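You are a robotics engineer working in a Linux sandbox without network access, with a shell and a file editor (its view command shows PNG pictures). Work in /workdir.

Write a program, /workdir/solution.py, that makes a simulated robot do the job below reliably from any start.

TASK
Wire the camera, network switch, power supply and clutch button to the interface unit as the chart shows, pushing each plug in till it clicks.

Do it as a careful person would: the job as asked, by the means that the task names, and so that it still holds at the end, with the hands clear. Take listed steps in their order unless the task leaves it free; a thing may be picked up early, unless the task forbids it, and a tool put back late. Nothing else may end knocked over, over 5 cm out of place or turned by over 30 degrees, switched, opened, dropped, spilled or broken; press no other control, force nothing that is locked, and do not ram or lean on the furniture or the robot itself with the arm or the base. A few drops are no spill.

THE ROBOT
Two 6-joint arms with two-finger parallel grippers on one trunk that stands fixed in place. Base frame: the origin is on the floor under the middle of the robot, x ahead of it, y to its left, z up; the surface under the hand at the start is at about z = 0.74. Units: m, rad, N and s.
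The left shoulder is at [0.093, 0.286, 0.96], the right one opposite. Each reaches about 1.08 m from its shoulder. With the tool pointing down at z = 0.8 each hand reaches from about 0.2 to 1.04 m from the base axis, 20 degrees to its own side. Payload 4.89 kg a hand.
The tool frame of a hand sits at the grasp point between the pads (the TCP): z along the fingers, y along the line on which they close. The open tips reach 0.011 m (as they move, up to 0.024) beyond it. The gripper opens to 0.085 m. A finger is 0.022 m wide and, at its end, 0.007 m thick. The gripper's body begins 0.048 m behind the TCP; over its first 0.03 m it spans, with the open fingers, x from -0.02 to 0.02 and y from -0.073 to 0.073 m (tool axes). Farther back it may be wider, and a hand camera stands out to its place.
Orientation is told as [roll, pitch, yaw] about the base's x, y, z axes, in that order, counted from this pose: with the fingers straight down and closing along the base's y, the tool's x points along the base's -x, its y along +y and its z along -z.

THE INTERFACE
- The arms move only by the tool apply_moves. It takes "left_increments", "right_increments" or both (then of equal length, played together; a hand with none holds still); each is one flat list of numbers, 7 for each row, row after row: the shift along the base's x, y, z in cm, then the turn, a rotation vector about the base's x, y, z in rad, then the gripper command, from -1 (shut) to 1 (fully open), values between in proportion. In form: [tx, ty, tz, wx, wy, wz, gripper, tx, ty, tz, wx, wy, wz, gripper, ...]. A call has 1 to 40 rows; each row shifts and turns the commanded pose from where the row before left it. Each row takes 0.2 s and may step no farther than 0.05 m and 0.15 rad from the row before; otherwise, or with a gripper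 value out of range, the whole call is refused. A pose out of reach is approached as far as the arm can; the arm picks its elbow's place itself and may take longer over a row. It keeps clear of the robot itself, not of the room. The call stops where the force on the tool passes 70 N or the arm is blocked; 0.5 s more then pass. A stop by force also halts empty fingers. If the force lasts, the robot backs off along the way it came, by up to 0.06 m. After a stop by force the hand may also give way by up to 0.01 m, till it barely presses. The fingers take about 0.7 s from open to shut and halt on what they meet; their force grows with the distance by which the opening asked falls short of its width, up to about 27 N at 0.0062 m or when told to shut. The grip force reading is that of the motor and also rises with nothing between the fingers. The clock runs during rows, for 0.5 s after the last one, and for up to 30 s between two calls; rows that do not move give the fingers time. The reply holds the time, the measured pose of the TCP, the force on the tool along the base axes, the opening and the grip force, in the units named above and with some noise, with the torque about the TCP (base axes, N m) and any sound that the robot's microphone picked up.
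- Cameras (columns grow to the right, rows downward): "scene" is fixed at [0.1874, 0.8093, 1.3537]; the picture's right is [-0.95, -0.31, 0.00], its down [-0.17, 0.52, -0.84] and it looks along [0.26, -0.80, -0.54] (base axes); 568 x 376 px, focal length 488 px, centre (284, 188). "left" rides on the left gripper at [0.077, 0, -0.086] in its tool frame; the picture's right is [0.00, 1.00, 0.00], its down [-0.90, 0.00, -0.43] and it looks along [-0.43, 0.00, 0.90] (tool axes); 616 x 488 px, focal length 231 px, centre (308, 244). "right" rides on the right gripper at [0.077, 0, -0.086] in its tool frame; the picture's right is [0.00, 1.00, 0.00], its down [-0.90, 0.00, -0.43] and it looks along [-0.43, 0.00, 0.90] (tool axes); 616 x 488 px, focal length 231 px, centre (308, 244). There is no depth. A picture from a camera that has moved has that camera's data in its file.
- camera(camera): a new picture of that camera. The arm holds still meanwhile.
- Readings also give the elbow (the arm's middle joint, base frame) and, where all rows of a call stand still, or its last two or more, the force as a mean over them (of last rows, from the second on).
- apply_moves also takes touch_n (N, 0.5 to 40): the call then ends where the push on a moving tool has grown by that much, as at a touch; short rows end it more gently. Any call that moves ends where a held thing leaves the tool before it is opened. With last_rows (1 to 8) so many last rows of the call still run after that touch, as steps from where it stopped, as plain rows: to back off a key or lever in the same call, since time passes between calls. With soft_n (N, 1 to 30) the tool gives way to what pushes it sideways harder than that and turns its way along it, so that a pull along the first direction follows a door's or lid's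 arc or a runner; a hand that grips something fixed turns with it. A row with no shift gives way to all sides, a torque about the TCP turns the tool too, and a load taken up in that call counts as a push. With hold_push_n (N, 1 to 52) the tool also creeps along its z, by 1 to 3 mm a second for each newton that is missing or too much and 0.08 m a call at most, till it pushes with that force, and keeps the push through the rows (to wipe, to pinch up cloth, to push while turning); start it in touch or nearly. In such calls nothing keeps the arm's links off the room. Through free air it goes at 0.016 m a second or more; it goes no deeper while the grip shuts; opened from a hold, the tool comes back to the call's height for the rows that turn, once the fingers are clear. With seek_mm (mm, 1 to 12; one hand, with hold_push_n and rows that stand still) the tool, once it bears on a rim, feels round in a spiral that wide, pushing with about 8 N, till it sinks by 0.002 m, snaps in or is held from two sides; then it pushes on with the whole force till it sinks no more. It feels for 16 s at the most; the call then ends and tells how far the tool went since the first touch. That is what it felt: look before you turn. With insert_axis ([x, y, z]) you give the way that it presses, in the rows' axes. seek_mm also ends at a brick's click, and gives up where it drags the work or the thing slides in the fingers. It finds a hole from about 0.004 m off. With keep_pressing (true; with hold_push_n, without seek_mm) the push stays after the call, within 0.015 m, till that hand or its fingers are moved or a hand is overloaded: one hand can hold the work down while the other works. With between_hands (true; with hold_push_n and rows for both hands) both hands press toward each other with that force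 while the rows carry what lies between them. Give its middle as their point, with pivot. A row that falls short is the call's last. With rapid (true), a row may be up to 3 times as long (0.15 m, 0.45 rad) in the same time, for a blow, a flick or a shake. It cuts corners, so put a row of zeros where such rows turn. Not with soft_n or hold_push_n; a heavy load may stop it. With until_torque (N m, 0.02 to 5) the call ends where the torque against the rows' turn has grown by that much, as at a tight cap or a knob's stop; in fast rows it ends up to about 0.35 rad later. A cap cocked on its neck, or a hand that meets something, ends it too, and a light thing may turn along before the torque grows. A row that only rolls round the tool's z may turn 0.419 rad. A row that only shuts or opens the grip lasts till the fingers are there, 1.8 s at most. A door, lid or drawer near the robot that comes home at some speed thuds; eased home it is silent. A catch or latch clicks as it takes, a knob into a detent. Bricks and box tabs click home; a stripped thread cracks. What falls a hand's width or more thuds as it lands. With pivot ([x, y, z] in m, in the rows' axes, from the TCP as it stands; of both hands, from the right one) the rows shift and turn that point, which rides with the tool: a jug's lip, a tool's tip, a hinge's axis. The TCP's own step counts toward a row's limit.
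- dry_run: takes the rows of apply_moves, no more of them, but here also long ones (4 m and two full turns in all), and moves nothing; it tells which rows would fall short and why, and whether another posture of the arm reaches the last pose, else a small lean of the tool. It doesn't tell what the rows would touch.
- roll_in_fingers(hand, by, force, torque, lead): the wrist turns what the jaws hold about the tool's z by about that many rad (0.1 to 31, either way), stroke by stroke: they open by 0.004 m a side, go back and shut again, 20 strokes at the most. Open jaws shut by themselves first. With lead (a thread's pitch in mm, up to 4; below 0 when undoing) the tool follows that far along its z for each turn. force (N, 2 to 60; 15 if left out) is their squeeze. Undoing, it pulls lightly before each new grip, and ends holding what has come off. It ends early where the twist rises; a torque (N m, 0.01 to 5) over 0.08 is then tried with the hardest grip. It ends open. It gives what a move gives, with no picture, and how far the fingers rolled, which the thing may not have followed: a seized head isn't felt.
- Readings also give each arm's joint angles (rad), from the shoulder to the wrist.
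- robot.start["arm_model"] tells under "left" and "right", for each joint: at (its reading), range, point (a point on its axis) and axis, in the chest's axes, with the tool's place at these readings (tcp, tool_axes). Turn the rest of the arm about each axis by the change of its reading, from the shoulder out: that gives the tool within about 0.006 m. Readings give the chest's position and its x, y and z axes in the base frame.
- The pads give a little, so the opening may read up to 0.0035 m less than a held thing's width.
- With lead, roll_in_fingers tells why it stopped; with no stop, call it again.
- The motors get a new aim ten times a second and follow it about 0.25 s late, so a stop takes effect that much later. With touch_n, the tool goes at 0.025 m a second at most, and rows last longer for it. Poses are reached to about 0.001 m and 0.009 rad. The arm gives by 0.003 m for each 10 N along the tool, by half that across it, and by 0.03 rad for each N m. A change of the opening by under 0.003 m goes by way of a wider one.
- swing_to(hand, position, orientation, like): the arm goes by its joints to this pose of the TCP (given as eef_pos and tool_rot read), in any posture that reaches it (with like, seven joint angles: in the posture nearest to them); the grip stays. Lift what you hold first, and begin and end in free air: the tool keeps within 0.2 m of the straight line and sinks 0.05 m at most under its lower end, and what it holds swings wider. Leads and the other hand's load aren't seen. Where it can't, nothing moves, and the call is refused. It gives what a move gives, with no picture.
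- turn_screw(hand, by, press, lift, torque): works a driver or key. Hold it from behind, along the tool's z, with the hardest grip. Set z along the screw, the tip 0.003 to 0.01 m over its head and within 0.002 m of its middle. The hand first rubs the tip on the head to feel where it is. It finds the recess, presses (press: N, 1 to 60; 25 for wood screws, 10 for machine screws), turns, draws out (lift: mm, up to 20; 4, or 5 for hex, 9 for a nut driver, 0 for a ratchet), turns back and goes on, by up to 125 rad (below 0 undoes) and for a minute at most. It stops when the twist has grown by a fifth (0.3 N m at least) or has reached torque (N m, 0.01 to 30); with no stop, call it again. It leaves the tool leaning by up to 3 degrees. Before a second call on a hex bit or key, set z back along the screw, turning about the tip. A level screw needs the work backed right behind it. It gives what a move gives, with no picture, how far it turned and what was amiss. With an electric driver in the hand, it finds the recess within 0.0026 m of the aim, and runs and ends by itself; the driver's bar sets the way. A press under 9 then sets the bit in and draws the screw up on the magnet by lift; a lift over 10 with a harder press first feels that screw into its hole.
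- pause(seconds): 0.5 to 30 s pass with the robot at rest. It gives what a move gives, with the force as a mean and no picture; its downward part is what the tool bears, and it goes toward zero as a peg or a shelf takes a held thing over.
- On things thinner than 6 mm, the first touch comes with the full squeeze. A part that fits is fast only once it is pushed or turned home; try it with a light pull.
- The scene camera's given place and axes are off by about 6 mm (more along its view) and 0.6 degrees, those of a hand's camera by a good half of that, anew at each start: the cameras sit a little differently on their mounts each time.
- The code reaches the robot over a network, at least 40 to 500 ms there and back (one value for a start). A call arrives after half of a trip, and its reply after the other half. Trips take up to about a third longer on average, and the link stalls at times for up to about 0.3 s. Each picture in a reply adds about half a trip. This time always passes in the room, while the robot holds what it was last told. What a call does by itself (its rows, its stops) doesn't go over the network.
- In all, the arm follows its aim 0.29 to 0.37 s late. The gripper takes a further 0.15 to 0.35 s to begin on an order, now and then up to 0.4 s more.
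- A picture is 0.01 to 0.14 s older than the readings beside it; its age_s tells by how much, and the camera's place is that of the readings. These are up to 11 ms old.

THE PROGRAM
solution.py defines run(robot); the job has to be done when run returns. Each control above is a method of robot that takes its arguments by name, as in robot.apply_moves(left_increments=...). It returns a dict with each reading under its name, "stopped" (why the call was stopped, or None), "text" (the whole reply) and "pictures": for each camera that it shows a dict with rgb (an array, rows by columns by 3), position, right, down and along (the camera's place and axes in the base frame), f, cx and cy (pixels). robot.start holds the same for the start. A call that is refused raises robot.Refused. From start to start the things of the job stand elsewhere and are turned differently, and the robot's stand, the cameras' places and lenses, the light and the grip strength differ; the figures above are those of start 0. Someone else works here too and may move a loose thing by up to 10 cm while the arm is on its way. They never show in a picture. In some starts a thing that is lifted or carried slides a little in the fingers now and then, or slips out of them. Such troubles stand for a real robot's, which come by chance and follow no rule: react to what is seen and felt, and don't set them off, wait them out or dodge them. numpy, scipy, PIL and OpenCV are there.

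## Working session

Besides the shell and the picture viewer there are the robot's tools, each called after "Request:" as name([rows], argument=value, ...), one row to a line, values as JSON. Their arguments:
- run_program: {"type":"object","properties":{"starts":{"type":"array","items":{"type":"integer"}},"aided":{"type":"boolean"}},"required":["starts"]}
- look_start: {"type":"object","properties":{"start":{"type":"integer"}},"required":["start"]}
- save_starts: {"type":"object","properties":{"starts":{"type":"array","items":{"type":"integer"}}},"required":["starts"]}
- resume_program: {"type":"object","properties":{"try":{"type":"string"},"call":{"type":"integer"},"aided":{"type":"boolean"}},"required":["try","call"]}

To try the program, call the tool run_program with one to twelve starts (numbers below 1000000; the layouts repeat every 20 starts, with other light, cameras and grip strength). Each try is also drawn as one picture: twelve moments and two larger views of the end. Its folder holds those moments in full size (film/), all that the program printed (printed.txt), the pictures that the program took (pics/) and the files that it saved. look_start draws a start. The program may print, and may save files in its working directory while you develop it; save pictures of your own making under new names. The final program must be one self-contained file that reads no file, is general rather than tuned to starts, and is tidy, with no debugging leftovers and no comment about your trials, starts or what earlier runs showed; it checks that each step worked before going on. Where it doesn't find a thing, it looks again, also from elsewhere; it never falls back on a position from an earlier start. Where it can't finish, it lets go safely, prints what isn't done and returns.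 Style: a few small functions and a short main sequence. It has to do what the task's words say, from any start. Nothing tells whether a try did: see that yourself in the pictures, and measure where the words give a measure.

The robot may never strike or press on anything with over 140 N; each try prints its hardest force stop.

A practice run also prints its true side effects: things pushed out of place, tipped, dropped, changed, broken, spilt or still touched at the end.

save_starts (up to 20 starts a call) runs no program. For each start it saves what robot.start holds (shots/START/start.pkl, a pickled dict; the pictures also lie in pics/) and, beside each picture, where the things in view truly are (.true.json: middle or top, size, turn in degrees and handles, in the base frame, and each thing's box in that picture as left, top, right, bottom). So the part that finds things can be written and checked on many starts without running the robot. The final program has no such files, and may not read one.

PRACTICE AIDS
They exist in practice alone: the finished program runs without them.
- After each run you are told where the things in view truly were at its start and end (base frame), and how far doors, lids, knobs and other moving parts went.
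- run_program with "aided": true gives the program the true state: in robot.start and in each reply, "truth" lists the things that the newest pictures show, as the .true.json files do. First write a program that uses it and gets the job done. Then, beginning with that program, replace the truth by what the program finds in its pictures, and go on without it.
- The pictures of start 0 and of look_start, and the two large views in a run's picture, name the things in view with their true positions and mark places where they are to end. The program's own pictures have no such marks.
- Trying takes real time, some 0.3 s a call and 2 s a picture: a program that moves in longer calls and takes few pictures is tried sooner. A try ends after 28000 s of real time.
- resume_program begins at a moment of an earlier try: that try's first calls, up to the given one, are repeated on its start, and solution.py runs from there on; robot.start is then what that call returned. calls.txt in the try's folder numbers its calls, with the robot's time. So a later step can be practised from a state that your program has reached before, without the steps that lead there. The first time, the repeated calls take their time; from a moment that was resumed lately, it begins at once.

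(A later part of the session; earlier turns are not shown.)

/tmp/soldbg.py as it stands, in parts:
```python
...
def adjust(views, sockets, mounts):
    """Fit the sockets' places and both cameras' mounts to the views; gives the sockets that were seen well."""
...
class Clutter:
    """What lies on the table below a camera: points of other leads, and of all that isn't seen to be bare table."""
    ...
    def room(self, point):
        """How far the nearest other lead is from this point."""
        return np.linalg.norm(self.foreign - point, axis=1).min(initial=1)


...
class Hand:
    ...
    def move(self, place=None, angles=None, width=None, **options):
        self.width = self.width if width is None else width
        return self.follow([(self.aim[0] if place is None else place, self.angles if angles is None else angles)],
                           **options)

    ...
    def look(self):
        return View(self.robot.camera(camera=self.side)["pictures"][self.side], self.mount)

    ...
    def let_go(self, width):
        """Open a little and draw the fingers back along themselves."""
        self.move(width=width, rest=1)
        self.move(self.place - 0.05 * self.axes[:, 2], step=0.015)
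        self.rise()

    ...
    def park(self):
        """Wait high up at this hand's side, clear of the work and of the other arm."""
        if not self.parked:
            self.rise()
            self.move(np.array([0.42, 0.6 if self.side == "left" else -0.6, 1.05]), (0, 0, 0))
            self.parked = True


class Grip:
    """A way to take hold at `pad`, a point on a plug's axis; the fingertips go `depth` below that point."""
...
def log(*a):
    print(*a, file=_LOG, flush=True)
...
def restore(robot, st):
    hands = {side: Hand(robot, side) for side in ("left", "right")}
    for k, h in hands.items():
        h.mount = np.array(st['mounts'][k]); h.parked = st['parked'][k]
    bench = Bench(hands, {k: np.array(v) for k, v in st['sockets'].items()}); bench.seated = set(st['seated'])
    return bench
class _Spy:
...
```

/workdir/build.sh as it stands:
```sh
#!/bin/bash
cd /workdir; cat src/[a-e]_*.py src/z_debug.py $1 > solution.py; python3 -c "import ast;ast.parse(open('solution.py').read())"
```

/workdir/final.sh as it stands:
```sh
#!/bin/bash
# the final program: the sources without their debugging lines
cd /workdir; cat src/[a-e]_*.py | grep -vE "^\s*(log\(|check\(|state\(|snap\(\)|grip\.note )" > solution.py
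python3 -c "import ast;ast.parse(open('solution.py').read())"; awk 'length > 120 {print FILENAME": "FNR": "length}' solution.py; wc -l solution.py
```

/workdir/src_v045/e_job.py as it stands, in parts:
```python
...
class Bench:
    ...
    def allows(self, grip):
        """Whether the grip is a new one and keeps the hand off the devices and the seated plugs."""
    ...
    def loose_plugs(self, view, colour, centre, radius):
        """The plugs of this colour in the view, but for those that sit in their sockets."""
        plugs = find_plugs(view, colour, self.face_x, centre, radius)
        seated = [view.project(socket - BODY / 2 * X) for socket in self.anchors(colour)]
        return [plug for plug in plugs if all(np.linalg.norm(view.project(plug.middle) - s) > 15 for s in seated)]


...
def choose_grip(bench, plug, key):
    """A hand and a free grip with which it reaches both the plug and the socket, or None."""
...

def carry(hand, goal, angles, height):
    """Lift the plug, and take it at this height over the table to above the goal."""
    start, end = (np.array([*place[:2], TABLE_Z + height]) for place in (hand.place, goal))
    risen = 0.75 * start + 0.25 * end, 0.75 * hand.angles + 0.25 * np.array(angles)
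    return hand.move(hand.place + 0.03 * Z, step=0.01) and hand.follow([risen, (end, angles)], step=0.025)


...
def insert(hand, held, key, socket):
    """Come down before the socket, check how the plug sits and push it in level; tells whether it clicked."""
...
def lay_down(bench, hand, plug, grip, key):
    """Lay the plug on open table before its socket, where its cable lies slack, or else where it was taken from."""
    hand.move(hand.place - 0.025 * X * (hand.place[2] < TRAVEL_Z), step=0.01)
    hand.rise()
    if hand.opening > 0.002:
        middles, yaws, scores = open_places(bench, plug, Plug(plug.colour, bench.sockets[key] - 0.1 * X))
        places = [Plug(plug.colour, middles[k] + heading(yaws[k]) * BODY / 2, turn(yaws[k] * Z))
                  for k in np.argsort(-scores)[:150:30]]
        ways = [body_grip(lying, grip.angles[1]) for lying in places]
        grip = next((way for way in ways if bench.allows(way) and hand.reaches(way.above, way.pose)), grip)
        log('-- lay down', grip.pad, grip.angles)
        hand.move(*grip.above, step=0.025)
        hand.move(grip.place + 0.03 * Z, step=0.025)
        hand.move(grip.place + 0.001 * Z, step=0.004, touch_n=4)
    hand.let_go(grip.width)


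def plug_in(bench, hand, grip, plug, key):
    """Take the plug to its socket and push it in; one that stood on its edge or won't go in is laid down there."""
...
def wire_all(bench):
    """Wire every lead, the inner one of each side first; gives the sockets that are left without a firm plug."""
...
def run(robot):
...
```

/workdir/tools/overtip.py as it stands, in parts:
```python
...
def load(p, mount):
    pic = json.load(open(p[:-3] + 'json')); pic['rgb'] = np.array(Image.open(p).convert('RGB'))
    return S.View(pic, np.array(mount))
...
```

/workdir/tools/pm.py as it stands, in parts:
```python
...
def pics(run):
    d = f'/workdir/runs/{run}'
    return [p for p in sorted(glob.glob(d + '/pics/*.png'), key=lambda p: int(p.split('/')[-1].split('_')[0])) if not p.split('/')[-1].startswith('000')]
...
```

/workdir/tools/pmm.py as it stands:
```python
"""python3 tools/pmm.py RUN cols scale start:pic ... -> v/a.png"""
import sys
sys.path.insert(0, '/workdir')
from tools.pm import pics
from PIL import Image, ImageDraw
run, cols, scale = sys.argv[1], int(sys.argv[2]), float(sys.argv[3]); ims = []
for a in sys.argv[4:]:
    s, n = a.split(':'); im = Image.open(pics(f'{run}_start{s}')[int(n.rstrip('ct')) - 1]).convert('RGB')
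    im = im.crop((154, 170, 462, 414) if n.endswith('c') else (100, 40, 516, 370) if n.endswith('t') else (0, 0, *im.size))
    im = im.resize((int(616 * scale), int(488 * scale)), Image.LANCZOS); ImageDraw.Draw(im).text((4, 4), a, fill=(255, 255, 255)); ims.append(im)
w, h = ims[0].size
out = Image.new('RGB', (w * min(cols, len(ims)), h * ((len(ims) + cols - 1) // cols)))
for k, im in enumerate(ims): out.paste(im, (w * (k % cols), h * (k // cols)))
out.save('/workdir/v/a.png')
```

View /workdir/v/a.png

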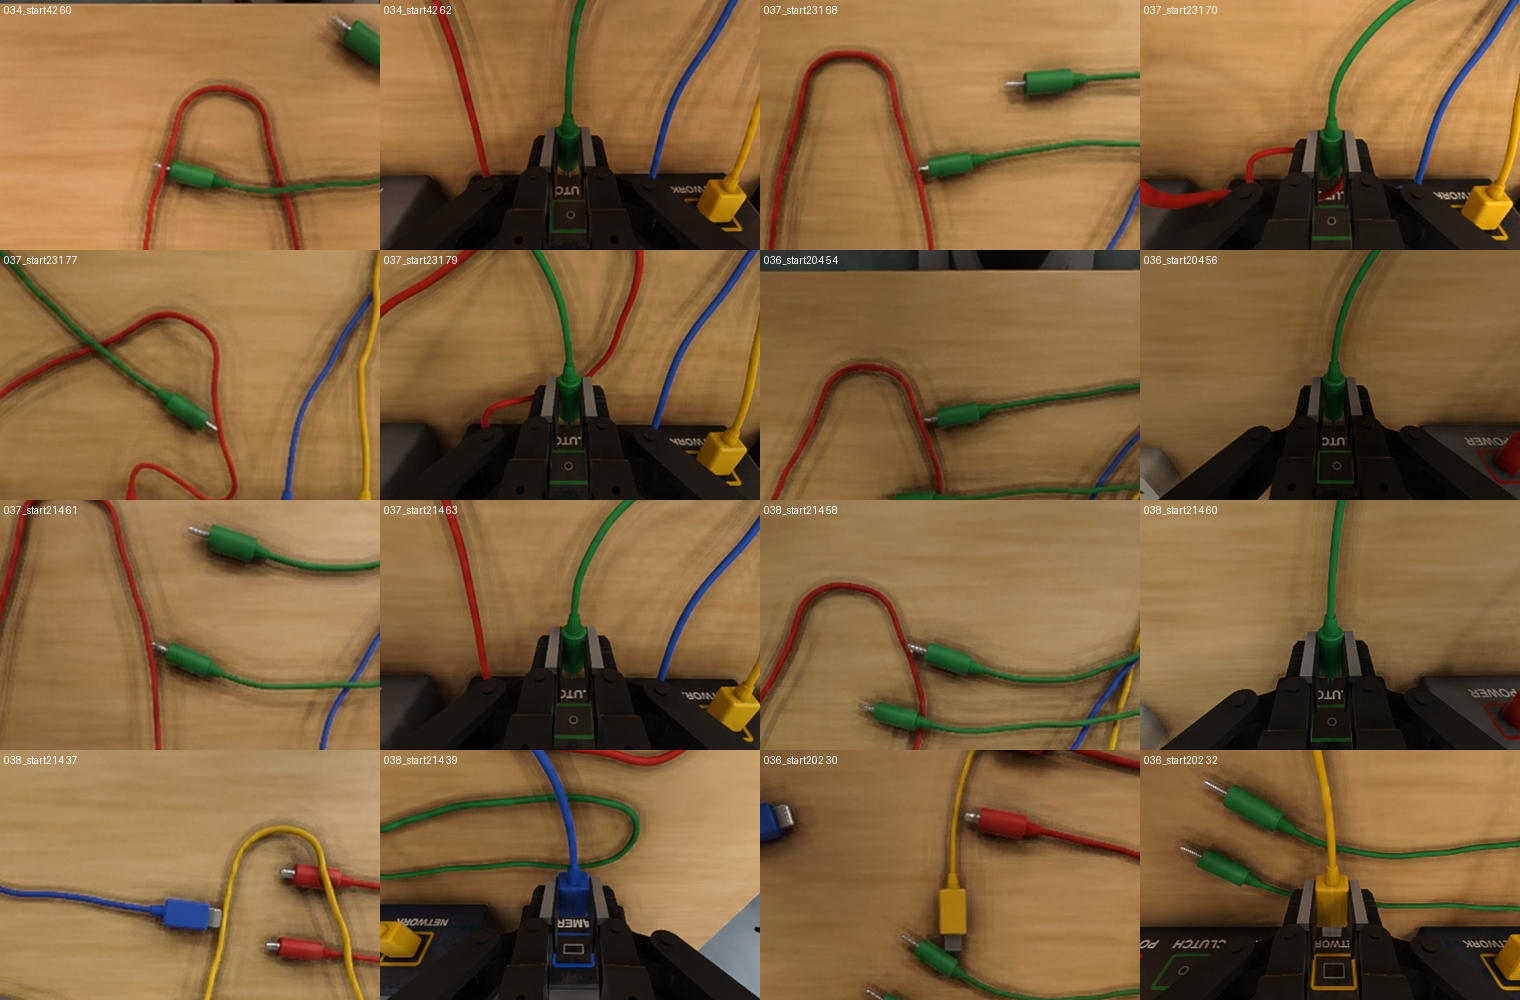

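```bash
cd /workdir && PYTHONPATH=. python3 - <<'E'
from tools.ed import *
sub(J,'''def carry(hand, goal, angles, height):''','''def slide_out(bench, hand, plug, grip):
    """Draw the gripped plug back if another lead lies by its metal end, which would scoop that lead up."""
    back = 0.002 * Z - 0.025 * plug.ahead
    crossed = Clutter(plug.view, plug.colour).room((plug.front + plug.tip) / 2) < 0.012
    if crossed and bench.allows(Grip(grip.pad + back, grip.angles, grip.width)):
        log('-- slide out')
        hand.move(hand.place + back, step=0.005)


def carry(hand, goal, angles, height):''')
sub(J,'''        hand.let_go(grip.width)
    elif carry(hand, socket''','''        hand.let_go(grip.width)
        return
    slide_out(bench, hand, plug, grip)
    if carry(hand, socket''')
E
sed -n '/^def plug_in/,/^def plug_if_free/p' src/e_job.py
python3 - <<'E'
import sys, json; sys.path.insert(0,'/workdir')
import numpy as np, solution_v045 as S
from tools.pm import pics
from tools.overtip import load
P=pics('045_start331')[1:19]
print([p.split('/')[-1] for p in P])
views=[('left' if 'left' in p else 'right', load(p, np.zeros(6))) for p in P]
f=0.665
sockets={(c,'unit'):np.array([f,-0.078+0.052*k,0.78]) for k,c in enumerate(S.UNIT_ORDER)}
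sockets.update({(c,'device'):np.array([f,y,0.78]) for c,y in (('blue',.325),('yellow',.2),('red',-.2),('green',-.325))})
mounts={s:np.zeros(6) for s in ('left','right')}
for _ in range(4): known=S.adjust(views,sockets,mounts)
print(len(known), np.array(list(sockets.values())).round(4).T)
st=dict(sockets={k:v.round(5).tolist() for k,v in sockets.items()},mounts={k:v.round(5).tolist() for k,v in mounts.items()},seated=[k for k in sockets if k[0]!='green'],parked={'left':True,'right':False})
open('/workdir/exp/res331.py','w').write(f'''def run(robot):
    spy = _T['robot'] = _Spy(robot)
    bench = restore(spy, {st!r})
    hand = bench.hands['right']
    view = bench.overview = hand.look()
    plug = min(bench.loose_plugs(view, 'green', view.place, 0.3), key=lambda p: p.middle[1])
    key = 'green', 'device'
    plug_in(bench, *choose_grip(bench, plug, key), plug, key)
    print('unwired', wire_all(bench))
    for hand in bench.hands.values():
        hand.park()
''')
E
./build.sh exp/res331.py
```

```text
def plug_in(bench, hand, grip, plug, key):
    """Take the plug to its socket and push it in; one that stood on its edge or won't go in is laid down there."""
    socket, angles = bench.sockets[key], (0, grip.angles[1], 0)
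    height = 0.2 if bench.anchors(plug.colour) else 0.1
    held = pick(bench, hand, plug, grip)
    log('-- tipped' * bool(holds_tipped(hand, plug) and not held), hand.opening)
    if not held and not holds_tipped(hand, plug):
        hand.let_go(grip.width)
        return
    slide_out(bench, hand, plug, grip)
    if carry(hand, socket - 0.065 * X, angles, height) and held and insert(hand, held, key, socket):
        press_flush(hand)
        bench.seated.add(key)
        bench.tried.clear()
        hand.let_go(grip.width)
    else:
        lay_down(bench, hand, plug, grip, key)


def plug_if_free(bench, plug, key):
['008_right.png', '010_right.png', '013_right.png', '015_right.png', '018_right.png', '020_right.png', '023_right.png', '025_right.png', '027_right.png', '034_left.png', '036_left.png', '039_left.png', '042_left.png', '044_left.png', '047_left.png', '049_left.png', '052_left.png', '054_left.png']
8 [[ 0.6648  0.6647  0.6647  0.6649  0.6647  0.6648  0.6649  0.6649]
 [-0.0786 -0.0266  0.0254  0.0774  0.3246  0.1995 -0.2006 -0.3257]
 [ 0.7797  0.7798  0.7798  0.7797  0.7797  0.7797  0.7798  0.7798]]
```

Request:
resume_program(try="045_start331", call=348, aided=true)

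```text
start 331: the program ran to its end; ended at 800 s after 56 calls; force stops 0; side effects: none; picture: runs/046_start331/film.png
truly, at the start (base frame, m): blue lead middle [0.527, -0.259, 0.744]; blue plug middle [0.482, -0.101, 0.747], turned 17.0 degrees; blue plug middle [0.44, -0.123, 0.747], turned 26.0 degrees; yellow lead middle [0.544, -0.219, 0.743]; yellow plug middle [0.611, -0.104, 0.747], turned -13.0 degrees; yellow plug middle [0.565, -0.083, 0.747], turned -19.0 degrees; red lead middle [0.424, 0.147, 0.743]; red plug middle [0.483, 0.027, 0.747], turned -165.0 degrees; red plug middle [0.435, 0.014, 0.747], turned -165.0 degrees; green lead middle [0.563, 0.166, 0.743]; green plug middle [0.609, 0.007, 0.747], turned -173.0 degrees; green plug middle [0.559, 0.001, 0.747], turned -173.0 degrees; gear cover middle [0.73, -0.59, 0.76], turned -90.0 degrees; thumb nut middle [0.63, -0.58, 0.747], turned -90.0 degrees; thumb nut middle [0.63, -0.64, 0.747], turned -90.0 degrees; wiring chart middle [0.961, -0.133, 0.873], turned -90.0 degrees
truly, at the end (base frame, m): blue lead middle [0.508, 0.173, 0.753]; blue plug middle [0.649, 0.026, 0.78], turned -91.0 degrees; blue plug middle [0.649, 0.325, 0.779], turned -90.0 degrees; yellow lead middle [0.523, 0.13, 0.759]; yellow plug middle [0.652, 0.078, 0.78], turned -90.0 degrees; yellow plug middle [0.652, 0.2, 0.78], turned -90.0 degrees; red lead middle [0.522, -0.146, 0.758]; red plug middle [0.65, -0.078, 0.78], turned -90.0 degrees; red plug middle [0.65, -0.2, 0.78], turned -90.0 degrees; green lead middle [0.507, -0.171, 0.755]; green plug middle [0.652, -0.026, 0.78], turned -90.0 degrees; green plug middle [0.652, -0.325, 0.78], turned -90.0 degrees; new pinion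 middle [0.5, -0.65, 0.751], turned -90.0 degrees; toothed slide middle [0.475, -0.751, 0.76], turned -90.0 degrees; thumb nut middle [0.63, -0.58, 0.747], turned -90.0 degrees; thumb nut middle [0.63, -0.64, 0.747], turned -90.0 degrees
truly, parts that move: light switch rocker turns from -7 (shut) to 7 (open) degrees: 7 at the start, 7 to 7 on the way, 7 at the end
unwired []
```

```bash
cd /workdir && ./final.sh; grep -vE "STATE|dry" runs/046_start331/log.txt | cut -c1-150 | head -34; python3 tools/pmm.py 046 3 0.7 331:1 331:2 331:3 331:4 331:-2 331:-1
```

```text
1108 solution.py
#1 PIC1 right
   grips 6
#3 t702/1292 r n18 [0.4938, -0.0846, 0.9008] [-0.003, -0.099, -1.686] F [-0.5, 0.2, -0.4] op 0.0249 
#4 t704/1294 r n5 [0.4923, -0.0838, 0.8158] [-0.003, -0.099, -1.684] F [0.48, 0.03, -0.26] op 0.0249 
#5 PIC2 right
  ?close green at [ 0.4962 -0.0882  0.747 ] yaw -97 pitch -0.0 m 0.94 ERR [ 0.2  0.2 -0. ] yaw 0 true tilt 90 z [0.74, 0.754]
#6 t706/1297 r n2 [0.4929, -0.083, 0.7873] [-0.003, -0.1, -1.693] F [1.3, 0.2, 0.5] op 0.0249 
#7 t707/1298 r n1 [0.4973, -0.0821, 0.7871] [-0.003, -0.1, -1.693] F [0.4, 0.0, 0.5] op 0.0249 
#8 t710/1304 r n9 [0.497, -0.0828, 0.7658] [-0.004, -0.098, -1.693] F [0.2, 0.4, -0.4] op 0.0249 {'touch_n': 4}
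#9 t712/1306 r n2 [0.497, -0.0828, 0.7658] [-0.004, -0.098, -1.693] F [-0.07, 0.1, 0.09] op 0.0139 
 0.0139
-- slide out
#10 t714/1313 r n5 [0.5005, -0.059, 0.7689] [-0.004, -0.099, -1.693] F [-0.1, -0.4, 0.2] op 0.0139 
#11 t715/1319 r n4 [0.5007, -0.0601, 0.7991] [-0.004, -0.099, -1.693] F [-0.6, -0.4, -0.6] op 0.0139 
#12 t720/1333 r n16 [0.5998, -0.3275, 0.841] [-0.002, -0.099, -0.002] F [0.7, -0.5, 0.1] op 0.0136 
#13 t721/1337 r n3 [0.6027, -0.3269, 0.7907] [-0.004, -0.099, -0.002] F [0.5, -0.4, 0.2] op 0.0136 
#14 PIC3 right
  ?carried green at [ 0.6082 -0.327   0.7719] yaw -0 pitch -0.1 m 0.00 ERR [ 0.2  0.  -0.1] yaw -0 true tilt 93 z [0.763, 0.781]
  ?fit green at [ 0.6076 -0.3274  0.7727] yaw 0 pitch -0.5 m 0.91 ERR [-0.4 -0.4  0.7] yaw 0 true tilt 93 z [0.763, 0.781]
slip [-0.0006 -0.0003  0.0005] 0.008530828979125726
#15 t723/1342 r n2 [0.6268, -0.3279, 0.7995] [-0.002, -0.098, -0.002] F [-0.1, -0.2, 0.1] op 0.0136 
#16 t724/1344 r n1 [0.6281, -0.3265, 0.7988] [-0.003, -0.099, -0.004] F [-0.5, 0.5, -0.2] op 0.0136 
#17 t725/1346 r n1 [0.627, -0.3258, 0.7987] [-0.003, -0.099, -0.004] F [0.6, 0.0, 0.0] op 0.0136 
#18 t727/1353 r n6 [0.6366, -0.3251, 0.7973] [-0.002, -0.092, -0.003] F [-3.9, 0.2, -2.5] op 0.0136 {'touch_n': 6}
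#19 t730/1360 r n9 [0.6467, -0.325, 0.7975] [0.002, -0.087, 0.0] F [-3.2, 1.4, 0.5] op 0.0136 {'touch_n': 17} heard: snap stopped in row 9 (right hand
depth [ 0.0143  0.0007 -0.001 ] snap
#20 t732/1365 r n6 [0.6467, -0.325, 0.7975] [-0.002, -0.089, 0.004] F [-12.29, 1.12, 0.36] op 0.0136 {'hold_push_n': 14, 'insert_axis': [1, 0, 0]}
#21 t734/1369 r n2 [0.6467, -0.325, 0.7976] [-0.002, -0.087, 0.002] F [-0.06, 0.17, -0.15] op 0.0248 
#22 t736/1371 r n4 [0.6466, -0.326, 0.8474] [0.002, -0.099, 0.002] F [0.3, 0.3, 0.2] op 0.0248 
#23 t737/1373 r n2 [0.6407, -0.3269, 0.9003] [0.002, -0.099, 0.002] F [-1.3, -0.2, 0.4] op 0.0248 
#24 t740/1376 r n11 [0.5472, -0.0023, 0.962] [0.0, -0.012, -0.002] F [0.0, 0.32, 0.31] op 0.0852 
#25 PIC4 right
  ?survey green at [ 0.5555 -0.0215  0.747 ] yaw 34 pitch -0.0 m 0.91 ERR [-0.7 -0.1 -0. ] yaw -0 true tilt 90 z [0.739, 0.755]
  bend [ 0.5538 -0.0226  0.747 ] 2.3999999999999986 0.0
```

View /workdir/v/a.png

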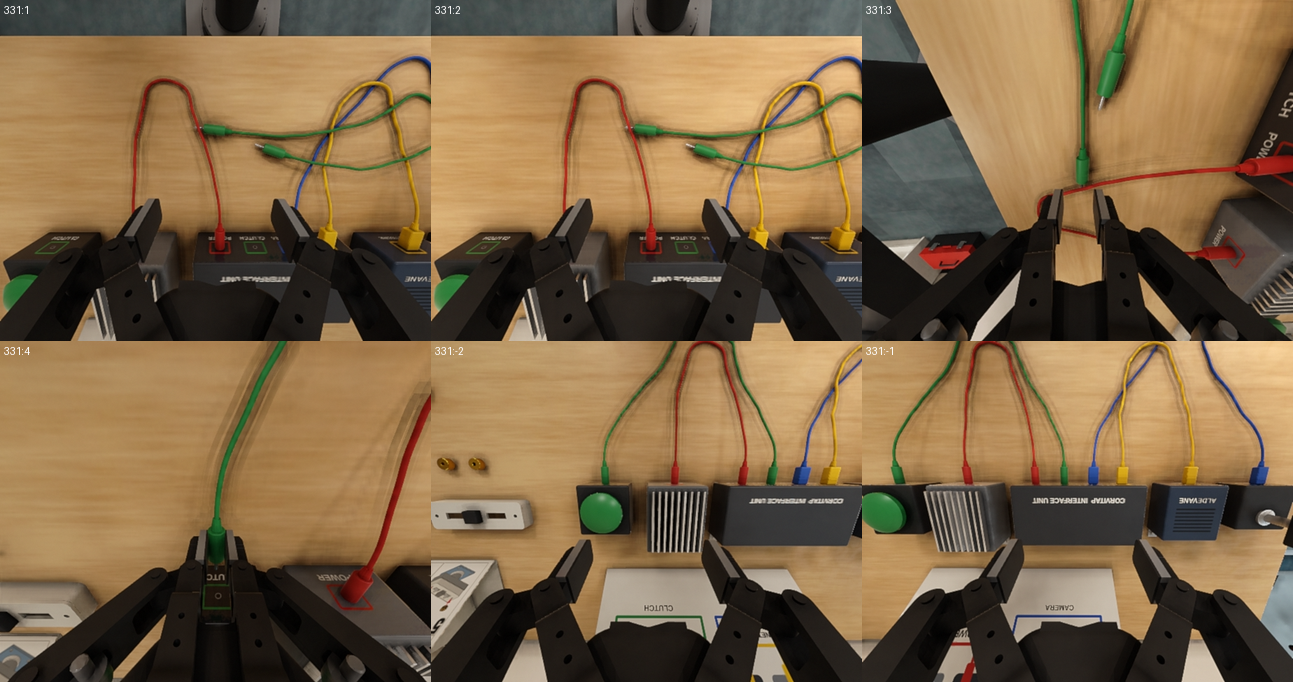

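```bash
cd /workdir && ./final.sh && rm -rf src_v047 && cp -r src src_v047 && cp solution.py solution_v047.py; grep -cE "log\(|check\(|state\(|snap\(\)|\.note|open\(|pickle|truth|DEBUG" solution.py; diff solution_v045.py solution.py
```

```text
1108 solution.py
0
918a919,926
> def slide_out(bench, hand, plug, grip):
>     """Draw the gripped plug back if another lead lies by its metal end, which would scoop that lead up."""
>     back = 0.002 * Z - 0.025 * plug.ahead
>     crossed = Clutter(plug.view, plug.colour).room((plug.front + plug.tip) / 2) < 0.012
>     if crossed and bench.allows(Grip(grip.pad + back, grip.angles, grip.width)):
>         hand.move(hand.place + back, step=0.005)
> 
> 
998c1006,1008
<     elif carry(hand, socket - 0.065 * X, angles, height) and held and insert(hand, held, key, socket):
---
>         return
>     slide_out(bench, hand, plug, grip)
>     if carry(hand, socket - 0.065 * X, angles, height) and held and insert(hand, held, key, socket):
```

Request:
run_program(starts=[340,341,342,343,344,345,346,347,348,349,350,351], aided=false)

```text
start 340: the program ran to its end; ended at 600 s after 320 calls; force stops 0; side effects: none; picture: runs/047_start340/film.png
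truly, at the start (base frame, m): blue lead middle [0.416, -0.094, 0.743]; blue plug middle [0.387, 0.067, 0.747], turned 19.0 degrees; blue plug middle [0.339, 0.05, 0.747], turned 19.0 degrees; yellow lead middle [0.495, -0.057, 0.743]; yellow plug middle [0.499, 0.078, 0.747], turned 9.0 degrees; yellow plug middle [0.449, 0.071, 0.747], turned 9.0 degrees; red lead middle [0.376, 0.28, 0.743]; red plug middle [0.391, 0.147, 0.747], turned 176.0 degrees; red plug middle [0.341, 0.151, 0.747], turned 176.0 degrees; green lead middle [0.5, 0.353, 0.743]; green plug middle [0.539, 0.191, 0.747], turned -175.0 degrees; green plug middle [0.489, 0.187, 0.747], turned -175.0 degrees; wiring chart middle [0.837, 0.067, 0.873], turned -84.0 degrees
truly, at the end (base frame, m): blue lead middle [0.408, 0.27, 0.755]; blue plug middle [0.55, 0.126, 0.78], turned -90.0 degrees; blue plug middle [0.549, 0.425, 0.78], turned -90.0 degrees; yellow lead middle [0.423, 0.244, 0.759]; yellow plug middle [0.552, 0.178, 0.78], turned -90.0 degrees; yellow plug middle [0.551, 0.3, 0.78], turned -90.0 degrees; red lead middle [0.422, -0.034, 0.758]; red plug middle [0.55, 0.022, 0.78], turned -90.0 degrees; red plug middle [0.55, -0.1, 0.78], turned -90.0 degrees; green lead middle [0.407, -0.071, 0.757]; green plug middle [0.552, 0.074, 0.78], turned -90.0 degrees; green plug middle [0.552, -0.225, 0.78], turned -90.0 degrees; toothed slide middle [0.375, -0.651, 0.76], turned -90.0 degrees; new pinion middle [0.4, -0.55, 0.751], turned -90.0 degrees; thumb nut middle [0.53, -0.54, 0.747], turned -90.0 degrees; thumb nut middle [0.53, -0.48, 0.747], turned -90.0 degrees

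start 341: the program ran to its end; ended at 666 s after 335 calls; force stops 0; side effects: none; picture: runs/047_start341/film.png
truly, at the start (base frame, m): blue lead middle [0.33, -0.316, 0.743]; blue plug middle [0.321, -0.153, 0.747], turned 12.0 degrees; blue plug middle [0.272, -0.163, 0.747], turned 12.0 degrees; yellow lead middle [0.453, -0.258, 0.743]; yellow plug middle [0.463, -0.123, 0.747], turned 6.0 degrees; yellow plug middle [0.413, -0.128, 0.747], turned 6.0 degrees; red lead middle [0.257, 0.122, 0.743]; red plug middle [0.316, 0.003, 0.747], turned -164.0 degrees; red plug middle [0.268, -0.011, 0.747], turned -164.0 degrees; green lead middle [0.322, 0.149, 0.743]; green plug middle [0.412, 0.01, 0.747], turned -156.0 degrees; green plug middle [0.366, -0.011, 0.747], turned -156.0 degrees; wiring chart middle [0.783, -0.171, 0.873], turned -92.0 degrees
truly, at the end (base frame, m): blue lead middle [0.358, 0.174, 0.755]; blue plug middle [0.499, 0.026, 0.78], turned -91.0 degrees; blue plug middle [0.499, 0.324, 0.781], turned -88.0 degrees; yellow lead middle [0.372, 0.137, 0.76]; yellow plug middle [0.501, 0.078, 0.78], turned -90.0 degrees; yellow plug middle [0.502, 0.2, 0.78], turned -90.0 degrees; red lead middle [0.374, -0.122, 0.758]; red plug middle [0.5, -0.078, 0.78], turned -90.0 degrees; red plug middle [0.499, -0.199, 0.779], turned -93.0 degrees; green lead middle [0.359, -0.178, 0.758]; green plug middle [0.502, -0.026, 0.78], turned -89.0 degrees; green plug middle [0.502, -0.325, 0.78], turned -90.0 degrees; thumb nut middle [0.48, -0.58, 0.747], turned -90.0 degrees; thumb nut middle [0.48, -0.64, 0.747], turned -90.0 degrees; new pinion middle [0.35, -0.65, 0.751], turned -90.0 degrees; gear cover middle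 [0.58, -0.59, 0.76], turned -90.0 degrees

start 342: the program ran to its end; ended at 632 s after 352 calls; force stops 0; side effects: none; picture: runs/047_start342/film.png
truly, at the start (base frame, m): blue lead middle [0.484, -0.334, 0.743]; blue plug middle [0.427, -0.18, 0.747], turned 28.0 degrees; blue plug middle [0.384, -0.206, 0.747], turned 30.0 degrees; yellow lead middle [0.473, -0.318, 0.745]; yellow plug middle [0.572, -0.225, 0.747], turned -33.0 degrees; yellow plug middle [0.531, -0.195, 0.747], turned -37.0 degrees; red lead middle [0.425, 0.108, 0.743]; red plug middle [0.423, -0.025, 0.747], turned 169.0 degrees; red plug middle [0.374, -0.015, 0.747], turned 168.0 degrees; green lead middle [0.568, 0.072, 0.743]; green plug middle [0.55, -0.097, 0.747], turned 146.0 degrees; green plug middle [0.509, -0.068, 0.747], turned 146.0 degrees; wiring chart middle [0.878, -0.285, 0.873], turned -95.0 degrees; gear cover middle [0.68, -0.69, 0.76], turned -90.0 degrees; thumb nut middle [0.58, -0.68, 0.747], turned -90.0 degrees
truly, at the end (base frame, m): blue lead middle [0.458, 0.069, 0.754]; blue plug middle [0.599, -0.074, 0.78], turned -91.0 degrees; blue plug middle [0.599, 0.225, 0.78], turned -90.0 degrees; yellow lead middle [0.472, 0.042, 0.759]; yellow plug middle [0.601, -0.022, 0.78], turned -90.0 degrees; yellow plug middle [0.602, 0.1, 0.78], turned -90.0 degrees; red lead middle [0.472, -0.233, 0.758]; red plug middle [0.6, -0.178, 0.78], turned -90.0 degrees; red plug middle [0.6, -0.3, 0.78], turned -90.0 degrees; green lead middle [0.461, -0.297, 0.758]; green plug middle [0.602, -0.126, 0.78], turned -90.0 degrees; green plug middle [0.602, -0.425, 0.78], turned -90.0 degrees; new pinion middle [0.45, -0.75, 0.751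], turned -90.0 degrees; thumb nut middle [0.58, -0.68, 0.747], turned -90.0 degrees; thumb nut middle [0.58, -0.74, 0.747], turned -90.0 degrees; toothed slide middle [0.425, -0.851, 0.76], turned -90.0 degrees

start 343: the program ran to its end; ended at 604 s after 330 calls; force stops 0; side effects: none; picture: runs/047_start343/film.png
truly, at the start (base frame, m): blue lead middle [0.309, -0.261, 0.743]; blue plug middle [0.341, -0.101, 0.747], turned -3.0 degrees; blue plug middle [0.291, -0.099, 0.747], turned -3.0 degrees; yellow lead middle [0.374, -0.14, 0.743]; yellow plug middle [0.389, -0.028, 0.747], turned -26.0 degrees; yellow plug middle [0.344, -0.006, 0.747], turned -26.0 degrees; red lead middle [0.291, 0.229, 0.743]; red plug middle [0.309, 0.096, 0.747], turned 177.0 degrees; red plug middle [0.259, 0.099, 0.747], turned 177.0 degrees; green lead middle [0.391, 0.328, 0.743]; green plug middle [0.447, 0.171, 0.747], turned -169.0 degrees; green plug middle [0.397, 0.162, 0.747], turned -169.0 degrees; wiring chart middle [0.818, 0.023, 0.873], turned -88.0 degrees
truly, at the end (base frame, m): blue lead middle [0.358, 0.224, 0.754]; blue plug middle [0.499, 0.076, 0.78], turned -90.0 degrees; blue plug middle [0.499, 0.374, 0.781], turned -89.0 degrees; yellow lead middle [0.384, 0.153, 0.76]; yellow plug middle [0.501, 0.128, 0.78], turned -90.0 degrees; yellow plug middle [0.501, 0.25, 0.78], turned -90.0 degrees; red lead middle [0.372, -0.089, 0.764]; red plug middle [0.5, -0.15, 0.781], turned 89.0 degrees; red plug middle [0.5, -0.028, 0.78], turned 90.0 degrees; green lead middle [0.357, -0.119, 0.755]; green plug middle [0.502, 0.024, 0.78], turned -90.0 degrees; green plug middle [0.502, -0.275, 0.78], turned -90.0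 degrees; thumb nut middle [0.48, -0.59, 0.747], turned -90.0 degrees; new pinion middle [0.35, -0.6, 0.751], turned -90.0 degrees; thumb nut middle [0.48, -0.53, 0.747], turned -90.0 degrees; toothed slide middle [0.325, -0.701, 0.76], turned -90.0 degrees

start 344: the program ran to its end; ended at 648 s after 297 calls; force stops 0; side effects: none; picture: runs/047_start344/film.png
truly, at the start (base frame, m): blue lead middle [0.352, -0.326, 0.743]; blue plug middle [0.397, -0.17, 0.747], turned -7.0 degrees; blue plug middle [0.347, -0.163, 0.747], turned -7.0 degrees; yellow lead middle [0.521, -0.317, 0.743]; yellow plug middle [0.495, -0.181, 0.747], turned 36.0 degrees; yellow plug middle [0.454, -0.21, 0.747], turned 36.0 degrees; red lead middle [0.463, 0.225, 0.743]; red plug middle [0.512, 0.101, 0.747], turned -169.0 degrees; red plug middle [0.463, 0.092, 0.747], turned -169.0 degrees; green lead middle [0.414, 0.073, 0.743]; green plug middle [0.509, -0.064, 0.747], turned -154.0 degrees; green plug middle [0.464, -0.086, 0.747], turned -154.0 degrees; gear cover middle [0.63, -0.69, 0.76], turned -90.0 degrees; thumb nut middle [0.53, -0.68, 0.747], turned -90.0 degrees; thumb nut middle [0.53, -0.74, 0.747], turned -90.0 degrees; wiring chart middle [0.838, -0.219, 0.873], turned -83.0 degrees
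truly, at the end (base frame, m): blue lead middle [0.408, 0.074, 0.754]; blue plug middle [0.549, -0.074, 0.78], turned -90.0 degrees; blue plug middle [0.549, 0.224, 0.78], turned -88.0 degrees; yellow lead middle [0.424, 0.05, 0.757]; yellow plug middle [0.551, -0.022, 0.78], turned -90.0 degrees; yellow plug middle [0.552, 0.1, 0.78], turned -90.0 degrees; red lead middle [0.422, -0.235, 0.758]; red plug middle [0.55, -0.178, 0.78], turned -90.0 degrees; red plug middle [0.55, -0.3, 0.78], turned -90.0 degrees; green lead middle [0.407, -0.271, 0.757]; green plug middle [0.552, -0.126, 0.78], turned -90.0 degrees; green plug middle [0.552, -0.425, 0.78], turned -90.0 degrees; thumb nut middle [0.53, -0.68, 0.747], turned -90.0 degrees; new pinion middle [0.4, -0.75, 0.751], turned -90.0 degrees; thumb nut middle [0.53, -0.74, 0.747], turned -90.0 degrees; gear cover middle [0.63, -0.69, 0.76], turned -90.0 degrees

start 345: the program ran to its end; ended at 591 s after 312 calls; force stops 0; side effects: none; picture: runs/047_start345/film.png
truly, at the start (base frame, m): blue lead middle [0.366, -0.222, 0.743]; blue plug middle [0.425, -0.069, 0.747], turned -12.0 degrees; blue plug middle [0.376, -0.059, 0.747], turned -12.0 degrees; yellow lead middle [0.557, -0.173, 0.743]; yellow plug middle [0.541, -0.037, 0.747], turned 22.0 degrees; yellow plug middle [0.494, -0.056, 0.747], turned 22.0 degrees; red lead middle [0.377, 0.229, 0.743]; red plug middle [0.414, 0.1, 0.747], turned -175.0 degrees; red plug middle [0.364, 0.095, 0.747], turned -175.0 degrees; green lead middle [0.446, 0.396, 0.743]; green plug middle [0.558, 0.274, 0.747], turned -146.0 degrees; green plug middle [0.516, 0.246, 0.747], turned -146.0 degrees; gear cover middle [0.68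, -0.49, 0.76], turned -90.0 degrees; wiring chart middle [0.912, 0.025, 0.873], turned -91.0 degrees; thumb nut middle [0.58, -0.48, 0.747], turned -90.0 degrees; thumb nut middle [0.58, -0.54, 0.747], turned -90.0 degrees
truly, at the end (base frame, m): blue lead middle [0.458, 0.277, 0.755]; blue plug middle [0.599, 0.127, 0.78], turned -92.0 degrees; blue plug middle [0.599, 0.425, 0.78], turned -89.0 degrees; yellow lead middle [0.49, 0.234, 0.762]; yellow plug middle [0.602, 0.178, 0.78], turned -90.0 degrees; yellow plug middle [0.601, 0.3, 0.781], turned -90.0 degrees; red lead middle [0.472, -0.033, 0.758]; red plug middle [0.6, 0.022, 0.781], turned -90.0 degrees; red plug middle [0.6, -0.1, 0.78], turned -90.0 degrees; green lead middle [0.457, -0.072, 0.757]; green plug middle [0.602, 0.074, 0.78], turned -90.0 degrees; green plug middle [0.602, -0.225, 0.78], turned -90.0 degrees; toothed slide middle [0.425, -0.651, 0.76], turned -90.0 degrees; new pinion middle [0.45, -0.55, 0.751], turned -90.0 degrees; thumb nut middle [0.58, -0.54, 0.747], turned -90.0 degrees; toothed slide middle [0.435, -0.769, 0.76], turned 90.0 degrees

start 346: the program ran to its end; ended at 764 s after 399 calls; force stops 0; side effects: none; picture: runs/047_start346/film.png
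truly, at the start (base frame, m): blue lead middle [0.284, -0.303, 0.743]; blue plug middle [0.346, -0.151, 0.747], turned -13.0 degrees; blue plug middle [0.297, -0.14, 0.747], turned -13.0 degrees; yellow lead middle [0.389, -0.251, 0.743]; yellow plug middle [0.467, -0.14, 0.747], turned -24.0 degrees; yellow plug middle [0.421, -0.12, 0.747], turned -24.0 degrees; red lead middle [0.238, 0.079, 0.738]; red plug middle [0.326, -0.021, 0.747], turned -148.0 degrees; red plug middle [0.283, -0.047, 0.747], turned -148.0 degrees; green lead middle [0.367, 0.134, 0.743]; green plug middle [0.458, -0.006, 0.747], turned -156.0 degrees; green plug middle [0.412, -0.026, 0.747], turned -156.0 degrees; gear cover middle [0.58, -0.69, 0.76], turned -90.0 degrees; thumb nut middle [0.48, -0.68, 0.747], turned -90.0 degrees; wiring chart middle [0.78, -0.158, 0.873], turned -90.0 degrees; thumb nut middle [0.48, -0.74, 0.747], turned -90.0 degrees
truly, at the end (base frame, m): blue lead middle [0.41, 0.076, 0.759]; blue plug middle [0.5, 0.225, 0.78], turned 90.0 degrees; blue plug middle [0.499, -0.074, 0.78], turned 90.0 degrees; yellow lead middle [0.374, 0.036, 0.755]; yellow plug middle [0.501, -0.022, 0.78], turned -90.0 degrees; yellow plug middle [0.502, 0.1, 0.78], turned -90.0 degrees; red lead middle [0.374, -0.237, 0.759]; red plug middle [0.5, -0.178, 0.78], turned -90.0 degrees; red plug middle [0.499, -0.3, 0.781], turned -90.0 degrees; green lead middle [0.357, -0.267, 0.756]; green plug middle [0.502, -0.126, 0.78], turned -90.0 degrees; green plug middle [0.502, -0.425, 0.78], turned -90.0 degrees; thumb nut middle [0.48, -0.68, 0.747], turned -90.0 degrees; thumb nut middle [0.48, -0.74, 0.747], turned -90.0 degrees; gear cover middle [0.58, -0.69, 0.76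], turned -90.0 degrees; new pinion middle [0.35, -0.75, 0.751], turned -90.0 degrees

start 347: the program ran to its end; ended at 701 s after 338 calls; force stops 0; side effects: none; picture: runs/047_start347/film.png
truly, at the start (base frame, m): blue lead middle [0.381, -0.268, 0.743]; blue plug middle [0.352, -0.107, 0.747], turned 19.0 degrees; blue plug middle [0.305, -0.124, 0.747], turned 19.0 degrees; yellow lead middle [0.331, -0.153, 0.747]; yellow plug middle [0.414, -0.049, 0.747], turned -28.0 degrees; yellow plug middle [0.369, -0.025, 0.747], turned -28.0 degrees; red lead middle [0.261, 0.273, 0.743]; red plug middle [0.314, 0.15, 0.747], turned -167.0 degrees; red plug middle [0.265, 0.139, 0.747], turned -167.0 degrees; green lead middle [0.458, 0.314, 0.743]; green plug middle [0.489, 0.152, 0.747], turned -178.0 degrees; green plug middle [0.439, 0.15, 0.747], turned -178.0 degrees; wiring chart middle [0.764, 0.028, 0.873], turned -88.0 degrees; gear cover middle [0.58, -0.54, 0.76], turned -90.0 degrees; thumb nut middle [0.48, -0.53, 0.747], turned -90.0 degrees
truly, at the end (base frame, m): blue lead middle [0.357, 0.221, 0.755]; blue plug middle [0.499, 0.077, 0.78], turned -92.0 degrees; blue plug middle [0.499, 0.374, 0.78], turned -87.0 degrees; yellow lead middle [0.373, 0.196, 0.763]; yellow plug middle [0.502, 0.128, 0.78], turned -90.0 degrees; yellow plug middle [0.502, 0.25, 0.78], turned -90.0 degrees; red lead middle [0.372, -0.086, 0.763]; red plug middle [0.499, -0.149, 0.781], turned 88.0 degrees; red plug middle [0.5, -0.028, 0.78], turned 90.0 degrees; green lead middle [0.357, -0.125, 0.758]; green plug middle [0.502, 0.024, 0.78], turned -90.0 degrees; green plug middle [0.502, -0.275, 0.78], turned -91.0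 degrees; thumb nut middle [0.48, -0.59, 0.747], turned -90.0 degrees; new pinion middle [0.35, -0.6, 0.751], turned -90.0 degrees; thumb nut middle [0.48, -0.53, 0.747], turned -90.0 degrees; toothed slide middle [0.325, -0.701, 0.76], turned -90.0 degrees

start 348: the program ran to its end; ended at 667 s after 314 calls; force stops 0; side effects: none; picture: runs/047_start348/film.png
truly, at the start (base frame, m): blue lead middle [0.29, -0.259, 0.743]; blue plug middle [0.348, -0.106, 0.747], turned -12.0 degrees; blue plug middle [0.299, -0.096, 0.747], turned -12.0 degrees; yellow lead middle [0.46, -0.09, 0.743]; yellow plug middle [0.476, 0.044, 0.747], turned 4.0 degrees; yellow plug middle [0.426, 0.041, 0.747], turned 4.0 degrees; red lead middle [0.268, 0.226, 0.743]; red plug middle [0.34, 0.113, 0.747], turned -158.0 degrees; red plug middle [0.293, 0.094, 0.747], turned -158.0 degrees; green lead middle [0.399, 0.344, 0.743]; green plug middle [0.484, 0.202, 0.747], turned -158.0 degrees; green plug middle [0.437, 0.183, 0.747], turned -158.0 degrees; wiring chart middle [0.783, -0.089, 0.873], turned -96.0 degrees
truly, at the end (base frame, m): blue lead middle [0.357, 0.227, 0.757]; blue plug middle [0.499, 0.077, 0.78], turned -94.0 degrees; blue plug middle [0.499, 0.374, 0.78], turned -88.0 degrees; yellow lead middle [0.372, 0.19, 0.758]; yellow plug middle [0.502, 0.128, 0.78], turned -90.0 degrees; yellow plug middle [0.502, 0.25, 0.78], turned -90.0 degrees; red lead middle [0.372, -0.09, 0.765]; red plug middle [0.5, -0.15, 0.781], turned 88.0 degrees; red plug middle [0.5, -0.028, 0.781], turned 89.0 degrees; green lead middle [0.357, -0.121, 0.755]; green plug middle [0.502, 0.024, 0.78], turned -90.0 degrees; green plug middle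 [0.502, -0.275, 0.78], turned -90.0 degrees; thumb nut middle [0.48, -0.59, 0.747], turned -90.0 degrees; new pinion middle [0.35, -0.6, 0.751], turned -90.0 degrees; thumb nut middle [0.48, -0.53, 0.747], turned -90.0 degrees; toothed slide middle [0.325, -0.701, 0.76], turned -90.0 degrees

start 349: the program ran to its end; ended at 598 s after 299 calls; force stops 0; side effects: none; picture: runs/047_start349/film.png
truly, at the start (base frame, m): blue lead middle [0.372, -0.302, 0.743]; blue plug middle [0.376, -0.139, 0.747], turned 8.0 degrees; blue plug middle [0.326, -0.146, 0.747], turned 8.0 degrees; yellow lead middle [0.469, -0.38, 0.743]; yellow plug middle [0.516, -0.253, 0.747], turned -10.0 degrees; yellow plug middle [0.467, -0.244, 0.747], turned -10.0 degrees; red lead middle [0.367, 0.155, 0.743]; red plug middle [0.388, 0.023, 0.747], turned 178.0 degrees; red plug middle [0.338, 0.024, 0.747], turned 178.0 degrees; green lead middle [0.491, 0.181, 0.743]; green plug middle [0.524, 0.014, 0.747], turned 166.0 degrees; green plug middle [0.475, 0.026, 0.747], turned 166.0 degrees; gear cover middle [0.63, -0.69, 0.76], turned -90.0 degrees; thumb nut middle [0.53, -0.68, 0.747], turned -90.0 degrees; thumb nut middle [0.53, -0.74, 0.747], turned -90.0 degrees; wiring chart middle [0.853, -0.114, 0.873], turned -95.0 degrees
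truly, at the end (base frame, m): blue lead middle [0.407, 0.071, 0.755]; blue plug middle [0.549, -0.073, 0.78], turned -92.0 degrees; blue plug middle [0.549, 0.225, 0.78], turned -89.0 degrees; yellow lead middle [0.423, 0.044, 0.757]; yellow plug middle [0.551, -0.022, 0.78], turned -90.0 degrees; yellow plug middle [0.551, 0.1, 0.78], turned -90.0 degrees; red lead middle [0.422, -0.24, 0.759]; red plug middle [0.549, -0.178, 0.781], turned -90.0 degrees; red plug middle [0.549, -0.3, 0.781], turned -93.0 degrees; green lead middle [0.407, -0.283, 0.757]; green plug middle [0.552, -0.126, 0.78], turned -90.0 degrees; green plug middle [0.552, -0.425, 0.78], turned -90.0 degrees; thumb nut middle [0.53, -0.68, 0.747], turned -90.0 degrees; new pinion middle [0.4, -0.75, 0.751], turned -90.0 degrees; thumb nut middle [0.53, -0.74, 0.747], turned -90.0 degrees; gear cover middle [0.63, -0.69, 0.76], turned -90.0 degrees

start 350: the program ran to its end; ended at 662 s after 362 calls; force stops 0; side effects: none; picture: runs/047_start350/film.png
truly, at the start (base frame, m): blue lead middle [0.383, -0.303, 0.743]; blue plug middle [0.438, -0.149, 0.747], turned -17.0 degrees; blue plug middle [0.389, -0.14, 0.747], turned -9.0 degrees; yellow lead middle [0.474, -0.259, 0.743]; yellow plug middle [0.548, -0.14, 0.747], turned -26.0 degrees; yellow plug middle [0.491, -0.128, 0.747], turned -21.0 degrees; red lead middle [0.396, 0.117, 0.743]; red plug middle [0.409, -0.016, 0.747], turned 175.0 degrees; red plug middle [0.36, -0.012, 0.747], turned 175.0 degrees; green lead middle [0.511, 0.236, 0.743]; green plug middle [0.546, 0.074, 0.747], turned -176.0 degrees; green plug middle [0.496, 0.07, 0.747], turned -176.0 degrees
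truly, at the end (base frame, m): blue lead middle [0.458, 0.119, 0.754]; blue plug middle [0.599, -0.024, 0.78], turned -91.0 degrees; blue plug middle [0.599, 0.275, 0.78], turned -90.0 degrees; yellow lead middle [0.472, 0.093, 0.758]; yellow plug middle [0.601, 0.028, 0.78], turned -90.0 degrees; yellow plug middle [0.601, 0.15, 0.78], turned -90.0 degrees; red lead middle [0.472, -0.186, 0.758]; red plug middle [0.6, -0.128, 0.78], turned -90.0 degrees; red plug middle [0.6, -0.25, 0.78], turned -90.0 degrees; green lead middle [0.457, -0.222, 0.757]; green plug middle [0.602, -0.076, 0.78], turned -90.0 degrees; green plug middle [0.602, -0.375, 0.78], turned -90.0 degrees; new pinion middle [0.45, -0.7, 0.751], turned -90.0 degrees; thumb nut middle [0.58, -0.63, 0.747], turned -90.0 degrees; toothed slide middle [0.425, -0.801, 0.76], turned -90.0 degrees; thumb nut middle [0.58, -0.69, 0.747], turned -90.0 degrees

start 351: the program ran to its end; ended at 720 s after 409 calls; force stops 0; side effects: none; picture: runs/047_start351/film.png
truly, at the start (base frame, m): blue lead middle [0.527, -0.259, 0.744]; blue plug middle [0.482, -0.101, 0.747], turned 17.0 degrees; blue plug middle [0.44, -0.123, 0.747], turned 26.0 degrees; yellow lead middle [0.544, -0.219, 0.743]; yellow plug middle [0.611, -0.104, 0.747], turned -13.0 degrees; yellow plug middle [0.565, -0.083, 0.747], turned -19.0 degrees; red lead middle [0.424, 0.147, 0.743]; red plug middle [0.483, 0.027, 0.747], turned -165.0 degrees; red plug middle [0.435, 0.014, 0.747], turned -165.0 degrees; green lead middle [0.563, 0.166, 0.743]; green plug middle [0.609, 0.007, 0.747], turned -173.0 degrees; green plug middle [0.559, 0.001, 0.747], turned -173.0 degrees
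truly, at the end (base frame, m): blue lead middle [0.587, 0.154, 0.77]; blue plug middle [0.649, 0.026, 0.781], turned -90.0 degrees; blue plug middle [0.649, 0.325, 0.781], turned -90.0 degrees; yellow lead middle [0.523, 0.137, 0.757]; yellow plug middle [0.651, 0.078, 0.78], turned -90.0 degrees; yellow plug middle [0.652, 0.2, 0.78], turned -90.0 degrees; red lead middle [0.522, -0.135, 0.758]; red plug middle [0.649, -0.078, 0.781], turned -90.0 degrees; red plug middle [0.65, -0.2, 0.78], turned -90.0 degrees; green lead middle [0.507, -0.171, 0.757]; green plug middle [0.652, -0.026, 0.78], turned -90.0 degrees; green plug middle [0.652, -0.325, 0.78], turned -90.0 degrees; new pinion middle [0.5, -0.65, 0.751], turned -90.0 degrees; toothed slide middle [0.475, -0.751, 0.76], turned -90.0 degrees; thumb nut middle [0.63, -0.58, 0.747], turned -90.0 degrees; thumb nut middle [0.63, -0.64, 0.747], turned -90.0 degrees
```

```bash
cd /workdir; cmp solution.py solution_v047.py && echo same; wc solution.py; for d in runs/047_start*; do echo "$d: $(wc -c < $d/printed.txt)"; done; ls runs | tail -15
```

```text
same
 1108  7489 57595 solution.py
runs/047_start340: 0
runs/047_start341: 0
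runs/047_start342: 0
runs/047_start343: 0
runs/047_start344: 0
runs/047_start345: 0
runs/047_start346: 0
runs/047_start347: 0
runs/047_start348: 0
runs/047_start349: 0
runs/047_start350: 0
runs/047_start351: 0
045_start326
045_start331
046_start331
047_start340
047_start341
047_start342
047_start343
047_start344
047_start345
047_start346
047_start347
047_start348
047_start349
047_start350
047_start351
```

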